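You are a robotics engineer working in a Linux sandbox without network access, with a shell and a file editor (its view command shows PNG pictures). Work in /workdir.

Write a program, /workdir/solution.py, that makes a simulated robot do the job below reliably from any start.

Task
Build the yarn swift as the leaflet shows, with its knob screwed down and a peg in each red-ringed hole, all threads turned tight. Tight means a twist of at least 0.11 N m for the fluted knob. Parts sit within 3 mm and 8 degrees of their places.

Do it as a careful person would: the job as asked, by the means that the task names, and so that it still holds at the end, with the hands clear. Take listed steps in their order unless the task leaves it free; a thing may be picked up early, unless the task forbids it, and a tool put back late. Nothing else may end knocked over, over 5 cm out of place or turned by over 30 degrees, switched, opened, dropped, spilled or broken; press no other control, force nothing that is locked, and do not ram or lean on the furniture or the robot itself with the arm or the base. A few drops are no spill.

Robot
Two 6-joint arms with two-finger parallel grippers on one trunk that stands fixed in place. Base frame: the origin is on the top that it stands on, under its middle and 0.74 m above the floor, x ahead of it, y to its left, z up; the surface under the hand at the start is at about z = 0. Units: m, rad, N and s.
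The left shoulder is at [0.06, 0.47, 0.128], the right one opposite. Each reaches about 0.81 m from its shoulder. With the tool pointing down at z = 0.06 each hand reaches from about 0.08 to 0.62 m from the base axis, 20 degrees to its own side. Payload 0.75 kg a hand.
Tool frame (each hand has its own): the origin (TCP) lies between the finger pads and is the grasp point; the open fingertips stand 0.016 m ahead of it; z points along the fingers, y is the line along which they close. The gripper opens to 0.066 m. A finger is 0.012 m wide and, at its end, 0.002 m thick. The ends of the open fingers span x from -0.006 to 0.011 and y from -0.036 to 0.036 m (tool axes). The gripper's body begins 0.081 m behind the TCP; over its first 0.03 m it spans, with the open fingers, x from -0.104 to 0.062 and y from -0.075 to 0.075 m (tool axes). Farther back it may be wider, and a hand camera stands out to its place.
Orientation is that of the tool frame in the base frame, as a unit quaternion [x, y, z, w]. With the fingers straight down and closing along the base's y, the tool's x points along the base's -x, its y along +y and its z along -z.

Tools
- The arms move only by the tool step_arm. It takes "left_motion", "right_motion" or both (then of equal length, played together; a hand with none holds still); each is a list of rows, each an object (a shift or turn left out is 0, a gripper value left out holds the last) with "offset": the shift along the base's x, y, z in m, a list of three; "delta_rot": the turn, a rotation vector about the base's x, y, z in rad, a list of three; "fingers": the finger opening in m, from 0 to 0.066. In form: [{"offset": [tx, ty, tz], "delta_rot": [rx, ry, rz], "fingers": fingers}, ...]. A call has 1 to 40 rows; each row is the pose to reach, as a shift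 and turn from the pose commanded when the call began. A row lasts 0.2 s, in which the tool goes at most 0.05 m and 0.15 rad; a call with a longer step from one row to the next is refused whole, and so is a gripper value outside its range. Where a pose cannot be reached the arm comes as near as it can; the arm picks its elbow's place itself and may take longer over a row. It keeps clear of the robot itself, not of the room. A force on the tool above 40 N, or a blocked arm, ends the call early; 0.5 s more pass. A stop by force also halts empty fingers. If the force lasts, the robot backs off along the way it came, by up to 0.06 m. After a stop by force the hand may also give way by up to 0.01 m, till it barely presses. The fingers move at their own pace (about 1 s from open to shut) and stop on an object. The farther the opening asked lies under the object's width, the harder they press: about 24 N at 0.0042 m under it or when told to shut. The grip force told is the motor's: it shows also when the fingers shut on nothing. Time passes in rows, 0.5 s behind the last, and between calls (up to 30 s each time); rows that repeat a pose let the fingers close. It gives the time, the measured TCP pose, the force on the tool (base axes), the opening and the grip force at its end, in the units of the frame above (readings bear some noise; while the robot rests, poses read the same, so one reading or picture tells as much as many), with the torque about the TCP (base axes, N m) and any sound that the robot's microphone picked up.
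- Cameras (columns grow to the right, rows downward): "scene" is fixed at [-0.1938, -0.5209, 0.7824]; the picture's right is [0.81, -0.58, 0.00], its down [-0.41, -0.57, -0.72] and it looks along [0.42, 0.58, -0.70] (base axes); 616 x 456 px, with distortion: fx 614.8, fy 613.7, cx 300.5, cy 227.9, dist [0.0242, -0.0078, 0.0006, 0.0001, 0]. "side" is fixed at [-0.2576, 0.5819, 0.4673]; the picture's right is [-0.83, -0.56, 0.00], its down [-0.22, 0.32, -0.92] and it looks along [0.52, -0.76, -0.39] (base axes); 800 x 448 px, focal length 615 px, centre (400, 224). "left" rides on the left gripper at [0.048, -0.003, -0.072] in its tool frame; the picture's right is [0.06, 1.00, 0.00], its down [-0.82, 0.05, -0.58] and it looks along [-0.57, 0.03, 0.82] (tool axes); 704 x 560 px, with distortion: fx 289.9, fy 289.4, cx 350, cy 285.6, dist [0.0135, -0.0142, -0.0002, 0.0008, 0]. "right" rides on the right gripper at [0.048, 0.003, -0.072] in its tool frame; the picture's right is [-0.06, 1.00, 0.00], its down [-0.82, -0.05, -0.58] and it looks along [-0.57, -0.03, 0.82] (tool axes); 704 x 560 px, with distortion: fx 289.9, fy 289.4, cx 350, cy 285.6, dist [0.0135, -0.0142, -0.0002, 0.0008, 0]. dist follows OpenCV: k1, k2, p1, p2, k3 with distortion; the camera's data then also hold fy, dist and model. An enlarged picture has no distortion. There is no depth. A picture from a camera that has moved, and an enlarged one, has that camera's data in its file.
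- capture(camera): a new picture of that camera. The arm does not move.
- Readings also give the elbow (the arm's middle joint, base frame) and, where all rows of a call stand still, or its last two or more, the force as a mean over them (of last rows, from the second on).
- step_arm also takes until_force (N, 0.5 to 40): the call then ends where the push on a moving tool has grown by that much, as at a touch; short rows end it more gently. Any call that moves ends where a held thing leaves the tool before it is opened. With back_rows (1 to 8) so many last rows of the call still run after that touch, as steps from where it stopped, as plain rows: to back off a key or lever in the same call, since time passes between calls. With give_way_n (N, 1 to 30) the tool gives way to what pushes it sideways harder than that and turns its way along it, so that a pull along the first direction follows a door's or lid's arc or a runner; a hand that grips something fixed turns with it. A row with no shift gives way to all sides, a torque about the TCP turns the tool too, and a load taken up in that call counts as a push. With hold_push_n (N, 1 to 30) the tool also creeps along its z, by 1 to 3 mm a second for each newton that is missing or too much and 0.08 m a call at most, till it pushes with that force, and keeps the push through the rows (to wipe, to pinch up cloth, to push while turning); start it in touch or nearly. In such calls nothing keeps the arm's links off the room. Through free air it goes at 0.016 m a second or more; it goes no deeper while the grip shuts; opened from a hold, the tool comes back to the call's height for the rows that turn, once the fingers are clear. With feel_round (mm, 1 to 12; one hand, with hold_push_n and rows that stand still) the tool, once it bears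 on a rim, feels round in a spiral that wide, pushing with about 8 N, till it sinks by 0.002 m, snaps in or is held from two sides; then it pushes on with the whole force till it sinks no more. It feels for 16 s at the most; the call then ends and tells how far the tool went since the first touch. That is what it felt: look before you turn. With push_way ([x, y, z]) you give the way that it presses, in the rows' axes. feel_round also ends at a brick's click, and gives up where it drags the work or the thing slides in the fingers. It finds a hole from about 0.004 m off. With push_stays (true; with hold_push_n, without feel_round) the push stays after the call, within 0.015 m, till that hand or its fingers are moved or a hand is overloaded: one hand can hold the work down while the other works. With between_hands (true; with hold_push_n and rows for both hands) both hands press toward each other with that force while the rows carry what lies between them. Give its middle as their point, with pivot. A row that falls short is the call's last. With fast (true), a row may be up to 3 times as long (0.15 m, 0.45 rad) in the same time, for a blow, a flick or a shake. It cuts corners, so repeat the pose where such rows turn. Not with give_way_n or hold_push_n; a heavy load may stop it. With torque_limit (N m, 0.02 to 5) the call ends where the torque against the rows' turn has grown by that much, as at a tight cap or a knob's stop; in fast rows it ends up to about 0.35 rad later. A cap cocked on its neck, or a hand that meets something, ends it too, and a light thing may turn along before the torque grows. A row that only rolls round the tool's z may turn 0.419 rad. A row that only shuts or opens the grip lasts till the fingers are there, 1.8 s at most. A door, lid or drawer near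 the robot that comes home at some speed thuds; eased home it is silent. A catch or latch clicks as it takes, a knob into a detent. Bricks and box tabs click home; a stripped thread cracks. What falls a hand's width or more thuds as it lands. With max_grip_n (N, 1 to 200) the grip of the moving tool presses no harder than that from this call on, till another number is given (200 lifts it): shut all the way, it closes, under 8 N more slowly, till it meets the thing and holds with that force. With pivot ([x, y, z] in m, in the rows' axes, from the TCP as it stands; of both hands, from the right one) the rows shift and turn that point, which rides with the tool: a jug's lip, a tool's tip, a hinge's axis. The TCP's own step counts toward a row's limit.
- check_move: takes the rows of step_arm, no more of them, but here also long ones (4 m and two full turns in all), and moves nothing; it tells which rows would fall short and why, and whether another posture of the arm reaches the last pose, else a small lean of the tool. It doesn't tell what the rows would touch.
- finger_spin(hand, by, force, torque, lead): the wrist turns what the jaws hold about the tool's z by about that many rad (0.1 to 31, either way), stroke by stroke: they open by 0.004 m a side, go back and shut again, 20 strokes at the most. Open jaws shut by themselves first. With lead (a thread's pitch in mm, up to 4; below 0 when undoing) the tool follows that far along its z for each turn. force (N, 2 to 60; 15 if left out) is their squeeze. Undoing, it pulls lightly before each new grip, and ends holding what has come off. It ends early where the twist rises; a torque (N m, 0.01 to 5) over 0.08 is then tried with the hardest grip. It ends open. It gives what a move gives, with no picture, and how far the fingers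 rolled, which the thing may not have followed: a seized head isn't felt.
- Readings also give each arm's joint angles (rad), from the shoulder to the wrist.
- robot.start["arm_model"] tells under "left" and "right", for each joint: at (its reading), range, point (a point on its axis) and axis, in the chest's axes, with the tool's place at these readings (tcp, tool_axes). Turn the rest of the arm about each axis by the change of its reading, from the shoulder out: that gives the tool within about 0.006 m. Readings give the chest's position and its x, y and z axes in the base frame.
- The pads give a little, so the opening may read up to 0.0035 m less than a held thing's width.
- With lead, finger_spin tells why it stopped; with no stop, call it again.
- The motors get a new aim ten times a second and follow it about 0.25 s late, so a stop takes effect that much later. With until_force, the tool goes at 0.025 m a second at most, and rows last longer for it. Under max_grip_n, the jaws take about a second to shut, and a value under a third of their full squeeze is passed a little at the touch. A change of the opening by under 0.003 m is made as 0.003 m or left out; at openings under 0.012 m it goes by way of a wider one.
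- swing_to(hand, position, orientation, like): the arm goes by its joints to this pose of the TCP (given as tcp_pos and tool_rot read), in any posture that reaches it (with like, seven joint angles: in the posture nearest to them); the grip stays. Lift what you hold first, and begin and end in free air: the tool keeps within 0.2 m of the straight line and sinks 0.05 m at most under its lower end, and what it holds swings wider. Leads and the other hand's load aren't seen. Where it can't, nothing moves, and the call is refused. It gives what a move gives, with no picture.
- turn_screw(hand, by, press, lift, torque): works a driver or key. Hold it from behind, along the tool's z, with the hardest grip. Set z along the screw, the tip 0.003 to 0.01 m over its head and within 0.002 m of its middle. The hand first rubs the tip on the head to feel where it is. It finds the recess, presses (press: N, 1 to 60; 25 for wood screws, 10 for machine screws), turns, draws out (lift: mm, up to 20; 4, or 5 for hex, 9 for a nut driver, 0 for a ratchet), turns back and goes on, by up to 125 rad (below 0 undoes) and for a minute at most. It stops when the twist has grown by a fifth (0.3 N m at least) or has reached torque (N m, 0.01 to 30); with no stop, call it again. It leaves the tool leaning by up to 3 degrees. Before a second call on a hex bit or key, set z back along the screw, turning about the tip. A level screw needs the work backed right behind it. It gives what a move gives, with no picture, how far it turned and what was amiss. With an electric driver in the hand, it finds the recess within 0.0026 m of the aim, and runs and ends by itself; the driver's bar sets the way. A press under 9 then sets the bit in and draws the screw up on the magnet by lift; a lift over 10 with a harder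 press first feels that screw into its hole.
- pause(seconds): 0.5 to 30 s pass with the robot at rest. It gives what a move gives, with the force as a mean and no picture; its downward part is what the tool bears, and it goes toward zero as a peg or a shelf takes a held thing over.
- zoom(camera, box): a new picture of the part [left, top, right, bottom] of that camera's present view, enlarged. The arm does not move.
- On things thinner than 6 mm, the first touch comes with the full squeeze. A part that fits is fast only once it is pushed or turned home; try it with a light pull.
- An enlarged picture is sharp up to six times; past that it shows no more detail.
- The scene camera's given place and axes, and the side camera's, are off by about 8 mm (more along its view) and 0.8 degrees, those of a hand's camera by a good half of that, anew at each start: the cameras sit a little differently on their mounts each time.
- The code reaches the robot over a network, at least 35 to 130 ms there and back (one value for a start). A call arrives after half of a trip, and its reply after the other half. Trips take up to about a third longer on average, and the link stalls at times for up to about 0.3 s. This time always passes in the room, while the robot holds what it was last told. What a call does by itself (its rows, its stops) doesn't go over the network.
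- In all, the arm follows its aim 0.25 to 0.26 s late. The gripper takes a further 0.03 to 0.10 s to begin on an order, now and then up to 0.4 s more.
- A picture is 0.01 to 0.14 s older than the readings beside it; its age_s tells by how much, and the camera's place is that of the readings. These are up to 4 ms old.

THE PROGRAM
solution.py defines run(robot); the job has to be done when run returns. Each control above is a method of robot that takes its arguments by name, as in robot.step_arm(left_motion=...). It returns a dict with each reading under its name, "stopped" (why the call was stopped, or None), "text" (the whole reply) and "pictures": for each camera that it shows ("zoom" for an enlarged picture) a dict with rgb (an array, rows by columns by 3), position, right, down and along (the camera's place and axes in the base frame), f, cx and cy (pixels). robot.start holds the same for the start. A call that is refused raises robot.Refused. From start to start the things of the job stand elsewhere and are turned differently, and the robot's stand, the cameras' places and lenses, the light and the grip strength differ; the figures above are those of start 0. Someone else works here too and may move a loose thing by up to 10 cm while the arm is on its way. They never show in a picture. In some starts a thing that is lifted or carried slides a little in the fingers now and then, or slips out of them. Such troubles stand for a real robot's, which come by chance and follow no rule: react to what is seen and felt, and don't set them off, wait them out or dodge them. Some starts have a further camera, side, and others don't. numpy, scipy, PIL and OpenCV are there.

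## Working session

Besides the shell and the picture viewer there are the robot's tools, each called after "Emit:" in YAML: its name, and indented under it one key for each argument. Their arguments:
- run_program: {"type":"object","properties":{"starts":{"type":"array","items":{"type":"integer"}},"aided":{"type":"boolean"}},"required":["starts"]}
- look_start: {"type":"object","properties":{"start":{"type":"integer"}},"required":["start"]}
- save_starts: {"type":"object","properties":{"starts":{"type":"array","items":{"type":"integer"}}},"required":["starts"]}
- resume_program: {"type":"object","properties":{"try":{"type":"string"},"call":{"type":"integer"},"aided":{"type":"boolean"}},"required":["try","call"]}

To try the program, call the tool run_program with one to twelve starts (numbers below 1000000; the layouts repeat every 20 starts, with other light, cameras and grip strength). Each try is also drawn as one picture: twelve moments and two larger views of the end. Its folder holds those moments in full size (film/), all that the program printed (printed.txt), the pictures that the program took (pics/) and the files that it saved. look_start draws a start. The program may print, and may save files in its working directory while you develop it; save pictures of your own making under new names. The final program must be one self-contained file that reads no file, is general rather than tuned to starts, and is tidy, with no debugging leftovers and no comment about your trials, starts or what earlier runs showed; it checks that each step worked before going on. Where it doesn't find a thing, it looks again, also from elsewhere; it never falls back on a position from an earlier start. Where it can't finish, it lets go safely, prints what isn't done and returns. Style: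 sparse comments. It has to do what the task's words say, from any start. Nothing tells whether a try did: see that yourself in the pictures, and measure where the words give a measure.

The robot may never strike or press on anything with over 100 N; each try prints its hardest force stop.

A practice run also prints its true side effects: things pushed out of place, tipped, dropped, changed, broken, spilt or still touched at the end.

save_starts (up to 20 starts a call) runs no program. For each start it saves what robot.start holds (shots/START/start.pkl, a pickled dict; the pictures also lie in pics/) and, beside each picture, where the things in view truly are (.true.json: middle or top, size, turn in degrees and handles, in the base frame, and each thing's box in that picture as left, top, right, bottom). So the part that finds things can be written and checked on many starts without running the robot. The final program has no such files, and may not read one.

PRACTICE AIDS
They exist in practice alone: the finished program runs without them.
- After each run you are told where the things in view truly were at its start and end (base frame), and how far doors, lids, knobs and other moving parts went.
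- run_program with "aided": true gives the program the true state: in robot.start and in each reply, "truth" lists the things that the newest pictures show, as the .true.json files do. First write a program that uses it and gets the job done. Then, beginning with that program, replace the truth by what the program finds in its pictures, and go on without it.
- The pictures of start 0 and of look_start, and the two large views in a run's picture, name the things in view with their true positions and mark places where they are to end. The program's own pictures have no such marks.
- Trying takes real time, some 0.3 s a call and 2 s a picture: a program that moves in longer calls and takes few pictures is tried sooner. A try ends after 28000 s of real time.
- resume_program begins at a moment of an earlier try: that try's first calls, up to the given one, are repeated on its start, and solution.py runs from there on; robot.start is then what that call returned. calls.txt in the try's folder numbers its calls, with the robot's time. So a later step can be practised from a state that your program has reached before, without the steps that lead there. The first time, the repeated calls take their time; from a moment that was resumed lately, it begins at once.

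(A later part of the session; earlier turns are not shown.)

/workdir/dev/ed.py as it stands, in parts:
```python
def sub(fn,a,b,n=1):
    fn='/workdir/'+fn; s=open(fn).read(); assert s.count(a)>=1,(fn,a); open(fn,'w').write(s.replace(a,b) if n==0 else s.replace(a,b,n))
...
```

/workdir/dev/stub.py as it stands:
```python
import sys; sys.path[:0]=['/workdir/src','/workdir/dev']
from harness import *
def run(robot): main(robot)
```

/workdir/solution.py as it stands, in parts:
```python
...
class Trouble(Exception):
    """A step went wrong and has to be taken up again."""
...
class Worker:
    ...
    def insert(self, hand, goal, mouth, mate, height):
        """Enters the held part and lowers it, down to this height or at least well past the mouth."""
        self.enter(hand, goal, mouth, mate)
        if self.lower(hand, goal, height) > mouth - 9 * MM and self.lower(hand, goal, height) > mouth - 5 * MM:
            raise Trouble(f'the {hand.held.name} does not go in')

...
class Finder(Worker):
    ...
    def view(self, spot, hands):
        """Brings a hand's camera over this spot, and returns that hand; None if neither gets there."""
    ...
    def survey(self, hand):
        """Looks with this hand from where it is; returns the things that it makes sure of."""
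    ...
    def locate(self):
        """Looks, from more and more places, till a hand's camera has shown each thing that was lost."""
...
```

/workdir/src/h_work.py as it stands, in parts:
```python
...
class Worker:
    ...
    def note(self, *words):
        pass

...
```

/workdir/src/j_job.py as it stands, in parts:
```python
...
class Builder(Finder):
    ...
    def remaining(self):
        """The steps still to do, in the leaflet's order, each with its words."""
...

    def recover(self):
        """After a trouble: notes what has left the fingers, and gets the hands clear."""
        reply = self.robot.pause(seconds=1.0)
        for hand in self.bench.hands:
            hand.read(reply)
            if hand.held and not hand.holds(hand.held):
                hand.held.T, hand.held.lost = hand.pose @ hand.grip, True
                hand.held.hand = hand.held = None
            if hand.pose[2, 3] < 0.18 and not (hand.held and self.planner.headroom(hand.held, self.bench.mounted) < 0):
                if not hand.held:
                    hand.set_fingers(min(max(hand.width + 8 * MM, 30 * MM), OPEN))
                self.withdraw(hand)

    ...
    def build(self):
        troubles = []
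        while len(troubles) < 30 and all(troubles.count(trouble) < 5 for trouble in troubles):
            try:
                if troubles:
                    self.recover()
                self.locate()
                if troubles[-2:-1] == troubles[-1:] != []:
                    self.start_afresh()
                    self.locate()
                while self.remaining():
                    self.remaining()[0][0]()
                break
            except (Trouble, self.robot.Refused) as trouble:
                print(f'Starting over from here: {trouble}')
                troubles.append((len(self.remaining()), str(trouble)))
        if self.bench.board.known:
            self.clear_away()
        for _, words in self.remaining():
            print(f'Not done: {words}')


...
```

Emit:
run_program:
  starts: [170,171,172,173,174,175,176,177,178,179,180,181]

```text
start 170: the program ran to its end; ended at 701 s after 361 calls; force stops 0; side effects: none; picture: runs/041_start170/film.png
truly, at the start (base frame, m): swift base middle [0.3, -0.05, 0.044], turned -90.0 degrees; thick bearing washer middle [0.351, 0.05, 0.013], turned 85.0 degrees; brown swift arm middle [0.132, -0.043, 0.014], turned -84.0 degrees; pale swift arm middle [0.425, -0.05, 0.017], turned -90.0 degrees; skein peg middle [0.345, -0.28, 0.063], turned -90.0 degrees; skein peg middle [0.345, 0.18, 0.063], turned -90.0 degrees; skein peg middle [0.255, -0.28, 0.063], turned -90.0 degrees; skein peg middle [0.255, 0.18, 0.063], turned -90.0 degrees; fluted knob middle [0.316, -0.172, 0.02], turned -80.0 degrees; door lever middle [0.722, 0.662, 0.281], turned to -0.0 degrees (shut 0.0, open 40.0)
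truly, at the end (base frame, m): swift base middle [0.3, -0.05, 0.044], turned -90.0 degrees; thick bearing washer middle [0.3, -0.05, 0.047], turned 98.0 degrees; brown swift arm middle [0.3, -0.05, 0.059], turned -106.0 degrees; pale swift arm middle [0.301, -0.05, 0.059], turned 164.0 degrees; skein peg middle [0.421, -0.084, 0.105], turned -76.0 degrees; skein peg middle [0.18, -0.016, 0.105], turned -121.0 degrees; skein peg middle [0.266, -0.17, 0.105], turned -76.0 degrees; skein peg middle [0.335, 0.07, 0.105], turned -92.0 degrees; fluted knob middle [0.3, -0.05, 0.079], turned 26.0 degrees
truly, parts that move: door lever turns from 0 (shut) to 40 (open) degrees: -0 at the start, -0 to -0 on the way, -0 at the end

start 171: the program ran to its end; ended at 668 s after 334 calls; force stops 0; side effects: none; picture: runs/041_start171/film.png
truly, at the start (base frame, m): swift base middle [0.35, -0.05, 0.044], turned -90.0 degrees; thick bearing washer middle [0.409, 0.063, 0.013], turned 101.0 degrees; brown swift arm middle [0.249, 0.259, 0.015], turned 94.0 degrees; pale swift arm middle [0.475, -0.05, 0.017], turned -90.0 degrees; skein peg middle [0.395, -0.28, 0.063], turned -90.0 degrees; skein peg middle [0.395, 0.18, 0.063], turned -90.0 degrees; skein peg middle [0.305, -0.28, 0.063], turned -90.0 degrees; skein peg middle [0.305, 0.18, 0.063], turned -90.0 degrees; fluted knob middle [0.468, -0.263, 0.02], turned -67.0 degrees; green felt board middle [0.36, -0.05, 0.013], turned -90.0 degrees; swift leaflet middle [0.632, -0.067, 0.133], turned -90.0 degrees
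truly, at the end (base frame, m): swift base middle [0.35, -0.053, 0.044], turned -92.0 degrees; thick bearing washer middle [0.35, -0.053, 0.047], turned 125.0 degrees; brown swift arm middle [0.35, -0.053, 0.059], turned 103.0 degrees; pale swift arm middle [0.35, -0.053, 0.059], turned -168.0 degrees; skein peg middle [0.377, -0.175, 0.105], turned -75.0 degrees; skein peg middle [0.228, -0.079, 0.105], turned -120.0 degrees; skein peg middle [0.472, -0.026, 0.105], turned -90.0 degrees; skein peg middle [0.322, 0.069, 0.105], turned -105.0 degrees; fluted knob middle [0.35, -0.053, 0.079], turned -39.0 degrees

start 172: the program ran to its end; ended at 849 s after 437 calls; force stops 0; side effects: none; picture: runs/041_start172/film.png
truly, at the start (base frame, m): swift base middle [0.367, 0.08, 0.044], turned 90.0 degrees; thick bearing washer middle [0.465, 0.276, 0.013], turned 17.0 degrees; brown swift arm middle [0.18, 0.18, 0.016], turned -69.0 degrees; pale swift arm middle [0.469, 0.052, 0.017], turned -89.0 degrees; skein peg middle [0.393, -0.179, 0.063], turned -89.0 degrees; skein peg middle [0.384, 0.28, 0.063], turned -89.0 degrees; skein peg middle [0.303, -0.181, 0.063], turned -89.0 degrees; skein peg middle [0.294, 0.279, 0.063], turned -89.0 degrees; fluted knob middle [0.411, -0.116, 0.02], turned 8.0 degrees; green felt board middle [0.354, 0.05, 0.013], turned -89.0 degrees; swift leaflet middle [0.63, 0.05, 0.133], turned -90.0 degrees
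truly, at the end (base frame, m): swift base middle [0.367, 0.08, 0.044], turned 89.0 degrees; thick bearing washer middle [0.366, 0.081, 0.047], turned -8.0 degrees; brown swift arm middle [0.367, 0.081, 0.059], turned -105.0 degrees; pale swift arm middle [0.367, 0.081, 0.059], turned -14.0 degrees; skein peg middle [0.334, -0.04, 0.105], turned -60.0 degrees; skein peg middle [0.4, 0.202, 0.105], turned -88.0 degrees; skein peg middle [0.246, 0.11, 0.107], turned -49.0 degrees; skein peg middle [0.489, 0.05, 0.103], turned -103.0 degrees; fluted knob middle [0.367, 0.08, 0.079], turned -171.0 degrees

start 173: the program ran to its end; ended at 816 s after 394 calls; force stops 0; side effects: none; picture: runs/041_start173/film.png
truly, at the start (base frame, m): swift base middle [0.346, -0.023, 0.044], turned 8.0 degrees; thick bearing washer middle [0.412, 0.146, 0.013], turned -151.0 degrees; brown swift arm middle [0.235, 0.0, 0.017], turned -90.0 degrees; pale swift arm middle [0.475, 0.0, 0.017], turned -90.0 degrees; skein peg middle [0.395, -0.23, 0.063], turned -90.0 degrees; skein peg middle [0.395, 0.23, 0.063], turned -90.0 degrees; skein peg middle [0.305, -0.23, 0.063], turned -90.0 degrees; skein peg middle [0.305, 0.23, 0.063], turned -90.0 degrees; fluted knob middle [0.359, -0.145, 0.02], turned 158.0 degrees; green felt board middle [0.36, 0.0, 0.013], turned -90.0 degrees; swift leaflet middle [0.63, -0.02, 0.133], turned -90.0 degrees
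truly, at the end (base frame, m): swift base middle [0.346, -0.024, 0.044], turned 7.0 degrees; thick bearing washer middle [0.346, -0.023, 0.047], turned 170.0 degrees; brown swift arm middle [0.346, -0.023, 0.059], turned -118.0 degrees; pale swift arm middle [0.346, -0.023, 0.059], turned 151.0 degrees; skein peg middle [0.287, -0.133, 0.105], turned -75.0 degrees; skein peg middle [0.237, 0.038, 0.105], turned -117.0 degrees; skein peg middle [0.455, -0.085, 0.105], turned -90.0 degrees; skein peg middle [0.406, 0.087, 0.105], turned -90.0 degrees; fluted knob middle [0.346, -0.024, 0.079], turned -109.0 degrees
Starting over from here: stopped in row 7 (right hand): the held thing left the tool; the commanded pose is now the measured one
Starting over from here: the knob sits askew in the fingers

start 174: the program ran to its end; ended at 841 s after 423 calls; force stops 0; side effects: none; picture: runs/041_start174/film.png
truly, at the start (base frame, m): swift base middle [0.35, 0.05, 0.044], turned -90.0 degrees; thick bearing washer middle [0.392, 0.22, 0.013], turned 70.0 degrees; brown swift arm middle [0.223, 0.308, 0.017], turned -83.0 degrees; pale swift arm middle [0.476, 0.004, 0.017], turned -90.0 degrees; skein peg middle [0.395, -0.18, 0.063], turned -90.0 degrees; skein peg middle [0.395, 0.28, 0.063], turned -90.0 degrees; skein peg middle [0.305, -0.18, 0.063], turned -90.0 degrees; skein peg middle [0.305, 0.28, 0.063], turned -90.0 degrees; fluted knob middle [0.39, -0.071, 0.02], turned 40.0 degrees; green felt board middle [0.36, 0.05, 0.013], turned -90.0 degrees; swift leaflet middle [0.63, 0.05, 0.133], turned -90.0 degrees
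truly, at the end (base frame, m): swift base middle [0.349, 0.05, 0.044], turned -90.0 degrees; thick bearing washer middle [0.349, 0.05, 0.047], turned 7.0 degrees; brown swift arm middle [0.349, 0.05, 0.059], turned 60.0 degrees; pale swift arm middle [0.35, 0.05, 0.059], turned -29.0 degrees; skein peg middle [0.287, -0.058, 0.105], turned -75.0 degrees; skein peg middle [0.24, 0.11, 0.107], turned -120.0 degrees; skein peg middle [0.46, -0.011, 0.103], turned -85.0 degrees; skein peg middle [0.412, 0.158, 0.105], turned -103.0 degrees; fluted knob middle [0.349, 0.05, 0.079], turned 127.0 degrees
Starting over from here: stopped in row 15 (left hand): the held thing left the tool; the commanded pose is now the measured one
Starting over from here: stopped in row 5 (left hand): the held thing left the tool; the commanded pose is now the measured one

start 175: the program ran to its end; ended at 772 s after 388 calls; force stops 0; side effects: none; picture: runs/041_start175/film.png
truly, at the start (base frame, m): swift base middle [0.352, 0.122, 0.044], turned -99.0 degrees; thick bearing washer middle [0.453, 0.252, 0.013], turned -26.0 degrees; brown swift arm middle [0.197, 0.166, 0.017], turned 78.0 degrees; pale swift arm middle [0.472, 0.044, 0.017], turned 90.0 degrees; skein peg middle [0.39, -0.128, 0.063], turned -88.0 degrees; skein peg middle [0.375, 0.332, 0.063], turned -88.0 degrees; skein peg middle [0.3, -0.131, 0.063], turned -88.0 degrees; skein peg middle [0.285, 0.329, 0.063], turned -88.0 degrees; fluted knob middle [0.397, -0.054, 0.02], turned -9.0 degrees; green felt board middle [0.348, 0.101, 0.013], turned -88.0 degrees; swift leaflet middle [0.63, 0.05, 0.133], turned -90.0 degrees
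truly, at the end (base frame, m): swift base middle [0.352, 0.122, 0.044], turned -99.0 degrees; thick bearing washer middle [0.351, 0.122, 0.047], turned -70.0 degrees; brown swift arm middle [0.352, 0.122, 0.059], turned 61.0 degrees; pale swift arm middle [0.352, 0.122, 0.059], turned 150.0 degrees; skein peg middle [0.29, 0.013, 0.105], turned -77.0 degrees; skein peg middle [0.244, 0.183, 0.107], turned -118.0 degrees; skein peg middle [0.461, 0.06, 0.103], turned -58.0 degrees; skein peg middle [0.413, 0.231, 0.105], turned -76.0 degrees; fluted knob middle [0.352, 0.122, 0.079], turned 108.0 degrees
Starting over from here: stopped in row 6 (left hand): the held thing left the tool; the commanded pose is now the measured one

start 176: the program ran to its end; ended at 741 s after 363 calls; force stops 0; side effects: none; picture: runs/041_start176/film.png
truly, at the start (base frame, m): swift base middle [0.361, -0.042, 0.044], turned -74.0 degrees; thick bearing washer middle [0.285, 0.082, 0.013], turned -122.0 degrees; brown swift arm middle [0.133, -0.104, 0.016], turned -73.0 degrees; pale swift arm middle [0.4, 0.269, 0.017], turned 91.0 degrees; skein peg middle [0.344, -0.178, 0.063], turned -89.0 degrees; skein peg middle [0.336, 0.282, 0.063], turned -89.0 degrees; skein peg middle [0.254, -0.179, 0.063], turned -89.0 degrees; skein peg middle [0.246, 0.281, 0.063], turned -89.0 degrees; fluted knob middle [0.421, -0.168, 0.02], turned -57.0 degrees; green felt board middle [0.305, 0.052, 0.013], turned -89.0 degrees; swift leaflet middle [0.58, 0.05, 0.133], turned -90.0 degrees
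truly, at the end (base frame, m): swift base middle [0.344, -0.023, 0.044], turned -66.0 degrees; thick bearing washer middle [0.344, -0.023, 0.047], turned -128.0 degrees; brown swift arm middle [0.344, -0.024, 0.059], turned -133.0 degrees; pale swift arm middle [0.344, -0.023, 0.059], turned -43.0 degrees; skein peg middle [0.436, -0.11, 0.103], turned -90.0 degrees; skein peg middle [0.253, 0.062, 0.107], turned -120.0 degrees; skein peg middle [0.258, -0.115, 0.105], turned -150.0 degrees; skein peg middle [0.43, 0.067, 0.105], turned -90.0 degrees; fluted knob middle [0.344, -0.023, 0.079], turned -162.0 degrees

start 177: the program ran to its end; ended at 778 s after 388 calls; force stops 0; side effects: none; picture: runs/041_start177/film.png
truly, at the start (base frame, m): swift base middle [0.296, 0.056, 0.044], turned -90.0 degrees; thick bearing washer middle [0.317, 0.162, 0.013], turned 22.0 degrees; brown swift arm middle [0.138, 0.139, 0.017], turned -74.0 degrees; pale swift arm middle [0.421, 0.057, 0.017], turned -90.0 degrees; skein peg middle [0.343, -0.174, 0.063], turned -90.0 degrees; skein peg middle [0.34, 0.286, 0.063], turned -90.0 degrees; skein peg middle [0.253, -0.174, 0.063], turned -90.0 degrees; skein peg middle [0.25, 0.286, 0.063], turned -90.0 degrees; fluted knob middle [0.297, -0.094, 0.02], turned -90.0 degrees; green felt board middle [0.306, 0.056, 0.013], turned -90.0 degrees; swift leaflet middle [0.582, 0.061, 0.133], turned -90.0 degrees
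truly, at the end (base frame, m): swift base middle [0.296, 0.057, 0.044], turned -90.0 degrees; thick bearing washer middle [0.296, 0.057, 0.047], turned 37.0 degrees; brown swift arm middle [0.296, 0.057, 0.059], turned -117.0 degrees; pale swift arm middle [0.296, 0.057, 0.059], turned -28.0 degrees; skein peg middle [0.406, -0.002, 0.105], turned -76.0 degrees; skein peg middle [0.354, 0.168, 0.105], turned -105.0 degrees; skein peg middle [0.239, -0.054, 0.105], turned -76.0 degrees; skein peg middle [0.186, 0.116, 0.105], turned -120.0 degrees; fluted knob middle [0.296, 0.057, 0.079], turned -165.0 degrees

start 178: the program ran to its end; ended at 702 s after 351 calls; force stops 0; side effects: none; picture: runs/041_start178/film.png
truly, at the start (base frame, m): swift base middle [0.292, 0.053, 0.044], turned -92.0 degrees; thick bearing washer middle [0.298, 0.243, 0.013], turned 38.0 degrees; brown swift arm middle [0.17, 0.032, 0.017], turned 84.0 degrees; pale swift arm middle [0.423, 0.106, 0.017], turned -99.0 degrees; skein peg middle [0.33, -0.178, 0.063], turned -92.0 degrees; skein peg middle [0.343, 0.281, 0.063], turned -92.0 degrees; skein peg middle [0.24, -0.176, 0.063], turned -92.0 degrees; skein peg middle [0.253, 0.284, 0.063], turned -92.0 degrees; fluted knob middle [0.405, -0.161, 0.02], turned 99.0 degrees; green felt board middle [0.302, 0.052, 0.013], turned -92.0 degrees; swift leaflet middle [0.58, 0.05, 0.133], turned -90.0 degrees
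truly, at the end (base frame, m): swift base middle [0.29, 0.055, 0.044], turned -93.0 degrees; thick bearing washer middle [0.29, 0.055, 0.047], turned 51.0 degrees; brown swift arm middle [0.29, 0.055, 0.059], turned 74.0 degrees; pale swift arm middle [0.29, 0.055, 0.059], turned -16.0 degrees; skein peg middle [0.256, -0.066, 0.105], turned -75.0 degrees; skein peg middle [0.41, 0.02, 0.105], turned -120.0 degrees; skein peg middle [0.17, 0.09, 0.105], turned -75.0 degrees; skein peg middle [0.325, 0.175, 0.105], turned -89.0 degrees; fluted knob middle [0.29, 0.055, 0.079], turned 113.0 degrees

start 179: the program ran to its end; ended at 679 s after 338 calls; force stops 0; side effects: none; picture: runs/041_start179/film.png
truly, at the start (base frame, m): swift base middle [0.3, 0.0, 0.044], turned -90.0 degrees; thick bearing washer middle [0.422, 0.224, 0.013], turned 161.0 degrees; brown swift arm middle [0.15, -0.1, 0.017], turned -79.0 degrees; pale swift arm middle [0.425, 0.0, 0.017], turned -90.0 degrees; skein peg middle [0.345, -0.23, 0.063], turned -90.0 degrees; skein peg middle [0.345, 0.23, 0.063], turned -90.0 degrees; skein peg middle [0.255, -0.23, 0.063], turned -90.0 degrees; skein peg middle [0.255, 0.23, 0.063], turned -90.0 degrees; fluted knob middle [0.448, -0.223, 0.02], turned -91.0 degrees; door lever middle [0.722, 0.711, 0.281], turned to -0.0 degrees (shut 0.0, open 40.0)
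truly, at the end (base frame, m): swift base middle [0.299, 0.0, 0.044], turned -90.0 degrees; thick bearing washer middle [0.299, 0.0, 0.047], turned 96.0 degrees; brown swift arm middle [0.3, 0.0, 0.059], turned -76.0 degrees; pale swift arm middle [0.3, 0.0, 0.059], turned -166.0 degrees; skein peg middle [0.179, -0.031, 0.107], turned -60.0 degrees; skein peg middle [0.422, 0.032, 0.103], turned -106.0 degrees; skein peg middle [0.331, -0.12, 0.105], turned -90.0 degrees; skein peg middle [0.268, 0.121, 0.105], turned -90.0 degrees; fluted knob middle [0.299, 0.0, 0.079], turned -51.0 degrees
truly, parts that move: door lever turns from 0 (shut) to 40 (open) degrees: -0 at the start, -0 to -0 on the way, -0 at the end

start 180: the program ran to its end; ended at 663 s after 321 calls; force stops 0; side effects: none; picture: runs/041_start180/film.png
truly, at the start (base frame, m): swift base middle [0.25, 0.0, 0.044], turned -90.0 degrees; thick bearing washer middle [0.247, 0.104, 0.013], turned 97.0 degrees; brown swift arm middle [0.135, 0.0, 0.017], turned -90.0 degrees; pale swift arm middle [0.36, -0.042, 0.017], turned 93.0 degrees; skein peg middle [0.295, -0.23, 0.063], turned -90.0 degrees; skein peg middle [0.295, 0.23, 0.063], turned -90.0 degrees; skein peg middle [0.205, -0.23, 0.063], turned -90.0 degrees; skein peg middle [0.205, 0.23, 0.063], turned -90.0 degrees; fluted knob middle [0.285, -0.157, 0.02], turned 104.0 degrees; door lever middle [0.672, 0.712, 0.281], turned to -0.0 degrees (shut 0.0, open 40.0)
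truly, at the end (base frame, m): swift base middle [0.25, 0.0, 0.044], turned -90.0 degrees; thick bearing washer middle [0.249, 0.0, 0.047], turned 120.0 degrees; brown swift arm middle [0.25, 0.0, 0.059], turned -105.0 degrees; pale swift arm middle [0.251, 0.0, 0.059], turned -15.0 degrees; skein peg middle [0.219, -0.122, 0.105], turned -60.0 degrees; skein peg middle [0.13, 0.032, 0.107], turned -120.0 degrees; skein peg middle [0.372, -0.032, 0.103], turned -88.0 degrees; skein peg middle [0.282, 0.121, 0.105], turned -90.0 degrees; fluted knob middle [0.25, 0.0, 0.079], turned -119.0 degrees; door lever middle [0.672, 0.712, 0.281], turned to -0.0 degrees (shut 0.0, open 40.0)
truly, parts that move: door lever turns from 0 (shut) to 40 (open) degrees: -0 at the start, -0 to -0 on the way, -0 at the end

start 181: the program ran to its end; ended at 745 s after 356 calls; force stops 0; side effects: none; picture: runs/041_start181/film.png
truly, at the start (base frame, m): swift base middle [0.35, 0.05, 0.044], turned -90.0 degrees; thick bearing washer middle [0.367, 0.236, 0.013], turned 152.0 degrees; brown swift arm middle [0.206, 0.037, 0.017], turned -102.0 degrees; pale swift arm middle [0.475, 0.05, 0.017], turned -90.0 degrees; skein peg middle [0.395, -0.18, 0.063], turned -90.0 degrees; skein peg middle [0.395, 0.28, 0.063], turned -90.0 degrees; skein peg middle [0.305, -0.18, 0.063], turned -90.0 degrees; skein peg middle [0.305, 0.28, 0.063], turned -90.0 degrees; fluted knob middle [0.411, -0.11, 0.02], turned 135.0 degrees; green felt board middle [0.36, 0.05, 0.013], turned -90.0 degrees; swift leaflet middle [0.63, 0.05, 0.133], turned -90.0 degrees
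truly, at the end (base frame, m): swift base middle [0.349, 0.05, 0.044], turned -90.0 degrees; thick bearing washer middle [0.349, 0.05, 0.047], turned -8.0 degrees; brown swift arm middle [0.349, 0.051, 0.059], turned -90.0 degrees; pale swift arm middle [0.35, 0.05, 0.059], turned -1.0 degrees; skein peg middle [0.348, -0.075, 0.105], turned -75.0 degrees; skein peg middle [0.475, 0.048, 0.103], turned -105.0 degrees; skein peg middle [0.225, 0.052, 0.107], turned -60.0 degrees; skein peg middle [0.351, 0.175, 0.105], turned -90.0 degrees; fluted knob middle [0.349, 0.05, 0.079], turned 173.0 degrees
```

View /workdir/runs/041_start174/film.png

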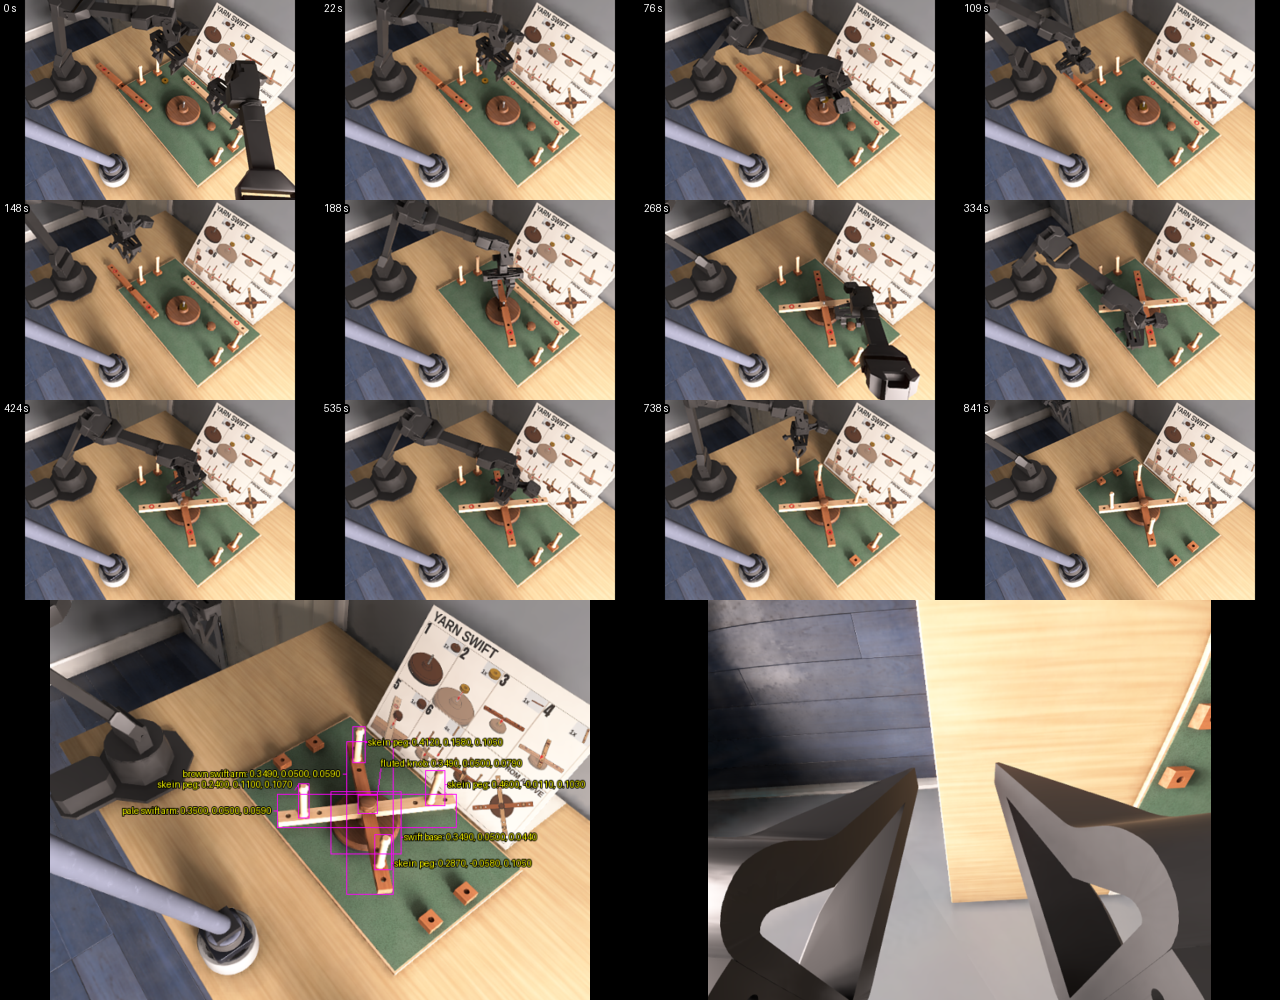

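```bash
cd /workdir; ls runs/041_start174 runs/041_start174/film | head -40; head -c 1500 runs/041_start174/calls.txt; echo; grep -il "crack\|thud" runs/04[01]*/calls.txt runs/04[01]*/printed.txt; cat dev/harness.py
```

```text
runs/041_start174:
calls.txt
film
film.png
pics
printed.txt
solution.py

runs/041_start174/film:
00_0s.png
01_22s.png
02_76s.png
03_109s.png
04_148s.png
05_188s.png
06_268s.png
07_334s.png
08_424s.png
09_535s.png
10_738s.png
11_841s.png
1 0.3 s capture
2 0.9 s zoom
3 5.9 s zoom
4 10.2 s swing_to
5 12.3 s swing_to
6 16.9 s step_arm
7 17.0 s capture
8 22.1 s step_arm
9 22.1 s capture
10 30.1 s step_arm
11 30.8 s swing_to
12 36.5 s step_arm
13 36.5 s capture
14 40.0 s step_arm
15 40.1 s capture
16 51.2 s step_arm
17 52.0 s swing_to
18 58.7 s step_arm
19 58.8 s capture
20 60.6 s step_arm
21 60.6 s capture
22 62.8 s step_arm
23 64.8 s step_arm
24 66.6 s step_arm
25 67.9 s step_arm
26 69.7 s step_arm
27 69.8 s capture
28 76.2 s step_arm
29 76.4 s capture
30 78.1 s step_arm
31 78.2 s capture
32 79.9 s step_arm
33 79.9 s capture
34 82.2 s step_arm
35 82.2 s capture
36 84.5 s step_arm
37 84.5 s capture
38 86.2 s step_arm
39 86.3 s capture
40 87.9 s step_arm
41 88.0 s capture
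42 89.7 s step_arm
43 89.7 s capture
44 91.8 s step_arm
45 94.0 s step_arm
46 94.0 s capture
47 109.0 s step_arm
48 109.0 s capture
49 110.8 s step_arm
50 110.9 s capture
51 113.2 s step_arm
52 115.3 s step_arm
53 116.7 s step_arm
54 118.5 s step_arm
55 118.5 s capture
56 123.9 s step_arm
57 125.4 s pause
58 127.0 s step_arm
59 129.2 s step_arm
60 129.2 s capture
61 133.6 s swing_to
62 139.4 s step_arm
63 140.2 s swing_to
64 140.3 s zoom
65 148.3 s step_arm
66 148.4 s capture
67 158.2 s step_arm
68 158.2 s capture
69 159.9 s step_arm
70 160.0 s capture
71 162.3 s step_arm
72 164.3 s step_arm
73 165.6 s step_arm
74 167.4 s step_arm
75 167.5 s capture
76 177.5 s step_arm
77 179.1 s step_arm
78 179.2 s capture
79 180.9 s step_arm
80 181.0 s capture

from util import *
from logrobot import Log
import j_job as J, traceback
from j_job import *
NAMES={'swift base':'base','thick bearing washer':'washer','brown swift arm':'brown','pale swift arm':'pale','fluted knob':'knob','green felt board':'board'}
def truth_world(b,things,only=None):
    for t in things:
        n=NAMES.get(t['name'])
        if n and (only is None or getattr(b,n) in only):
            th=getattr(b,n); c=np.array(t['centre']); yaw=t['yaw']*DEG
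            if n=='board': T=flat_pose([c[0],c[1],0],wrap(yaw+90*DEG,math.pi))
            else: T=flat_pose([c[0],c[1],c[2]-th.height/2],yaw*th.is_bar)
            if th.is_bar and t['tilt']:
                R=T[:3,:3]@rot(EX*t['tilt']*DEG*np.sign(T[0,1])); T=pose(c-R[:,2]*0.008,R)
            b.put(th,T); th.lost=False
    if only is None:
        if b.board.T is None:
            c=np.array([t['centre'] for t in things if t['name']=='skein peg']); m=c.mean(0); d=c[c[:,1]>m[1]].mean(0)-m
            b.board.T=flat_pose([m[0]+0.01,m[1],0],math.atan2(d[1],d[0])-math.pi/2); b.board.lost=False
        for p,h in zip(b.pegs,HOLDERS): p.T=b.board.T@pose(h); p.lost=False
def tr(r,*names):
    return [(t['name'].split()[-2][:4],(np.array(t['centre'])*1000).round().astype(int).tolist(),round(t['yaw']),t['tilt']) for t in r.get('truth',[]) if any(n in t['name'] for n in names)]
def aided_locate(self):
    b=self.bench; robot=self.robot
    if b.board.lost:
        for h in b.hands: h.swing(self.parked(h))
        pic=Picture(robot.capture(camera='scene')['pictures']['scene'])
        truth_world(b,robot.start['truth'])
        uv=pic.project(apply(b.board.T,[(x,y,z) for x in(-.24,.2) for y in(-.38,.38) for z in (0,.05)]))
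        lo=np.clip(uv.min(0),0,[pic.width,pic.height]); hi=np.clip(uv.max(0),0,[pic.width,pic.height])
        robot.zoom(camera='scene',box=[int(v) for v in (*lo,*hi)])
        if 'side' in robot.start['pictures']: robot.capture(camera='side')
        for h in b.hands:
            for T in self.viewpoints(h): self.travel(h,T); b.look(h)
    lost=[t for t in b.things if t.lost]
    if lost:
        for h in b.hands: self.park(h)
        r=robot.capture(camera='scene'); truth_world(b,r['truth'],lost)
        print('relocated',[t.name for t in lost],tr(r,*[t.name.split()[0] for t in lost]))
        if any(t.lost for t in lost): raise SystemExit
COUNT=[0]; LINE=[]
def flush():
    if LINE: print(' '.join(LINE)); LINE.clear()
def note(self,kind,*a):
    if kind=='take':
        flush(); t,p=a; LINE.append('%s %s c%.0f t%.0f @%d:'%(t.name.split()[0],p.hand.name[0],p.cost,tilt_of(p.grip@pose(R=DOWN))/DEG,len(self.robot.L)-1))
    elif kind=='sink': LINE.append('%.0f'%(a[0][2]/MM))
    elif kind=='rests': LINE.append('r%.0f'%(a[0][2]/MM))
    elif kind=='knob': LINE.append('k%.1f'%(a[0]/MM))
    elif kind=='twist': LINE.append('~%.0f'%(a[0]*100))
    elif kind=='seek':
        if a[1]>0.3 and (len(self.robot.L)>20 or a[1]<0.6): LINE.append('{%s %s%.2f %s}'%(a[0].name[:3],a[3].name[0] if a[3] else 'F',a[1],(a[2][:3,3]/MM).round().astype(int).tolist()))
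    elif kind=='turn': LINE.append('TURN%.0f'%(a[0]/DEG))
    else: LINE.append(kind+' '+' '.join(map(str,a)))
def watch():
    old=Bench.look; f=open('looks.txt','w')
    def look(self,hand,focus=None,*a,**k):
        before=hand.pose; g0=hand.grip if hand.held else None
        items=old(self,hand,focus,*a,**k); COUNT[0]+=1
        Image.fromarray(drawfit(self.fit)).save('look%03d.jpg'%COUNT[0],quality=85)
        g=gap(hand.pose,before)
        if g0 is not None and hand.held:
            s=gap(hand.grip,g0)
            if norm(s[:3])>2.5*MM or norm(s[3:5])>4*DEG: LINE.append('<slid %s %s L%d>'%((s[:3]/MM).round().astype(int).tolist(),(s[3:]/DEG).round().astype(int).tolist(),COUNT[0]))
        print('look%d @%d %s d=%.1fmm %.1fdeg'%(COUNT[0],len(self.robot.L)-1,hand.name[0],norm(g[:3])*1e3,norm(g[3:])/DEG),' '.join('%s%s:%.2f/%d'%('*'*(t is focus)+'^'*bool(t.hand),t.name[:3],i.support,i.shown) for t,i in items.items() if i.shown>15 or t.hand or t is focus),file=f,flush=True)
        return items
    Bench.look=look; Worker.note=note
    J.print=lambda *a: LINE.append('!['+' '.join(map(str,a)).replace('Starting over from here: ','')[:110]+' L%d]'%COUNT[0])
class P(pickle.Pickler):
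    def persistent_id(s,o):
        if isinstance(o,Log): return 'robot'
        if isinstance(o,Shape):
            for n,v in vars(J).items():
                if v is o: return n
def checkpoint(B,name):
    keep=B.bench.fit,B.bench.picture; B.bench.fit=B.bench.picture=None
    with open(name+'.ck','wb') as f: P(f).dump(B)
    B.bench.fit,B.bench.picture=keep
def restore(robot,fn):
    class U(pickle.Unpickler):
        def persistent_load(s,n): return robot if n=='robot' else getattr(J,n)
    return U(open(fn,'rb')).load()
def checkpoints():
    for n in 'fit_washer fit_brown fit_pale fit_knob fit_peg recover'.split():
        def wrap_(f):
            def g(self,*a):
                checkpoint(self,'c%d'%(len(self.robot.L)-1)); return f(self,*a)
            return g
        setattr(Builder,n,wrap_(getattr(Builder,n)))
def drop(name,share,nth=0):
    old=Hand.follow; seen=[]
    def follow(h,poses,**o):
        if h.held and h.held.name.startswith(name) and len(poses)>9 and norm(gap(poses[0],poses[-1])[:2])>0.04:
            seen.append(1)
            if len(seen)==nth+1:
                old(h,poses[:max(1,int(len(poses)*share))],**o); LINE.append('DROP z%.0f'%((h.pose@h.grip)[2,3]/MM))
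                h.set_fingers(h.width+8*MM); h.set_fingers(0.); raise Trouble('slipped')
        old(h,poses,**o)
    Hand.follow=follow
def mislead(name,d):
    old=Worker.take; seen=[]
    def take(s,t,plan):
        if t.name.startswith(name) and not seen:
            seen.append(1); t.T=shifted(t.T,d); plan=plan._replace(start=shifted(plan.start,d)); LINE.append('MISLED')
        old(s,t,plan)
    Worker.take=take
def main(robot,aided=False,ck=None,only=None):
    robot=Log(robot); watch(); checkpoints()
    if aided: Finder.locate=aided_locate
    try:
        B=restore(robot,ck) if ck else Builder(robot)
        if ck and not only and any(h.held and not h.holds(h.held) or h.held and h.width<0.002 for h in B.bench.hands) or ck and any(t.lost for t in B.bench.things): B.recover()
        if only: only(B)
        else: B.build()
    except SystemExit: pass
    finally: flush(); robot.save()
    print('left:',len(B.remaining()),'calls',len(robot.L))
np.set_printoptions(precision=1,suppress=True,linewidth=200)
def inject():
    import fcntl
    with open('/tmp/inject.txt','r+') as f:
        fcntl.flock(f,fcntl.LOCK_EX); lines=f.read().split('\n'); f.seek(0); f.write('\n'.join(lines[1:])); f.truncate()
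    print('inject:',lines[0]); exec(lines[0])
```

```bash
cd /workdir; cp solution.py dev/single_041.py; cat > /tmp/e3.py <<'EOF'
import sys; sys.path.insert(0,'/workdir/dev')
from ed import *
sub('src/j_job.py','''    def recover(self):
''','''    def inspect(self):
        """Looks the finished swift over."""
        hand = self.view(self.bench.base.T[:3, 3], self.bench.hands)
        self.note('inspect')
        if hand:
            self.survey(hand)
            self.locate()
        if self.remaining():
            raise Trouble('a part has left its place')

    def recover(self):
''')
sub('src/j_job.py','''                    self.remaining()[0][0]()
                break
''','''                    self.remaining()[0][0]()
                self.inspect()
                break
''')
EOF
python /tmp/e3.py; cp dev/stub.py solution.py
```

```text
(no output)
```

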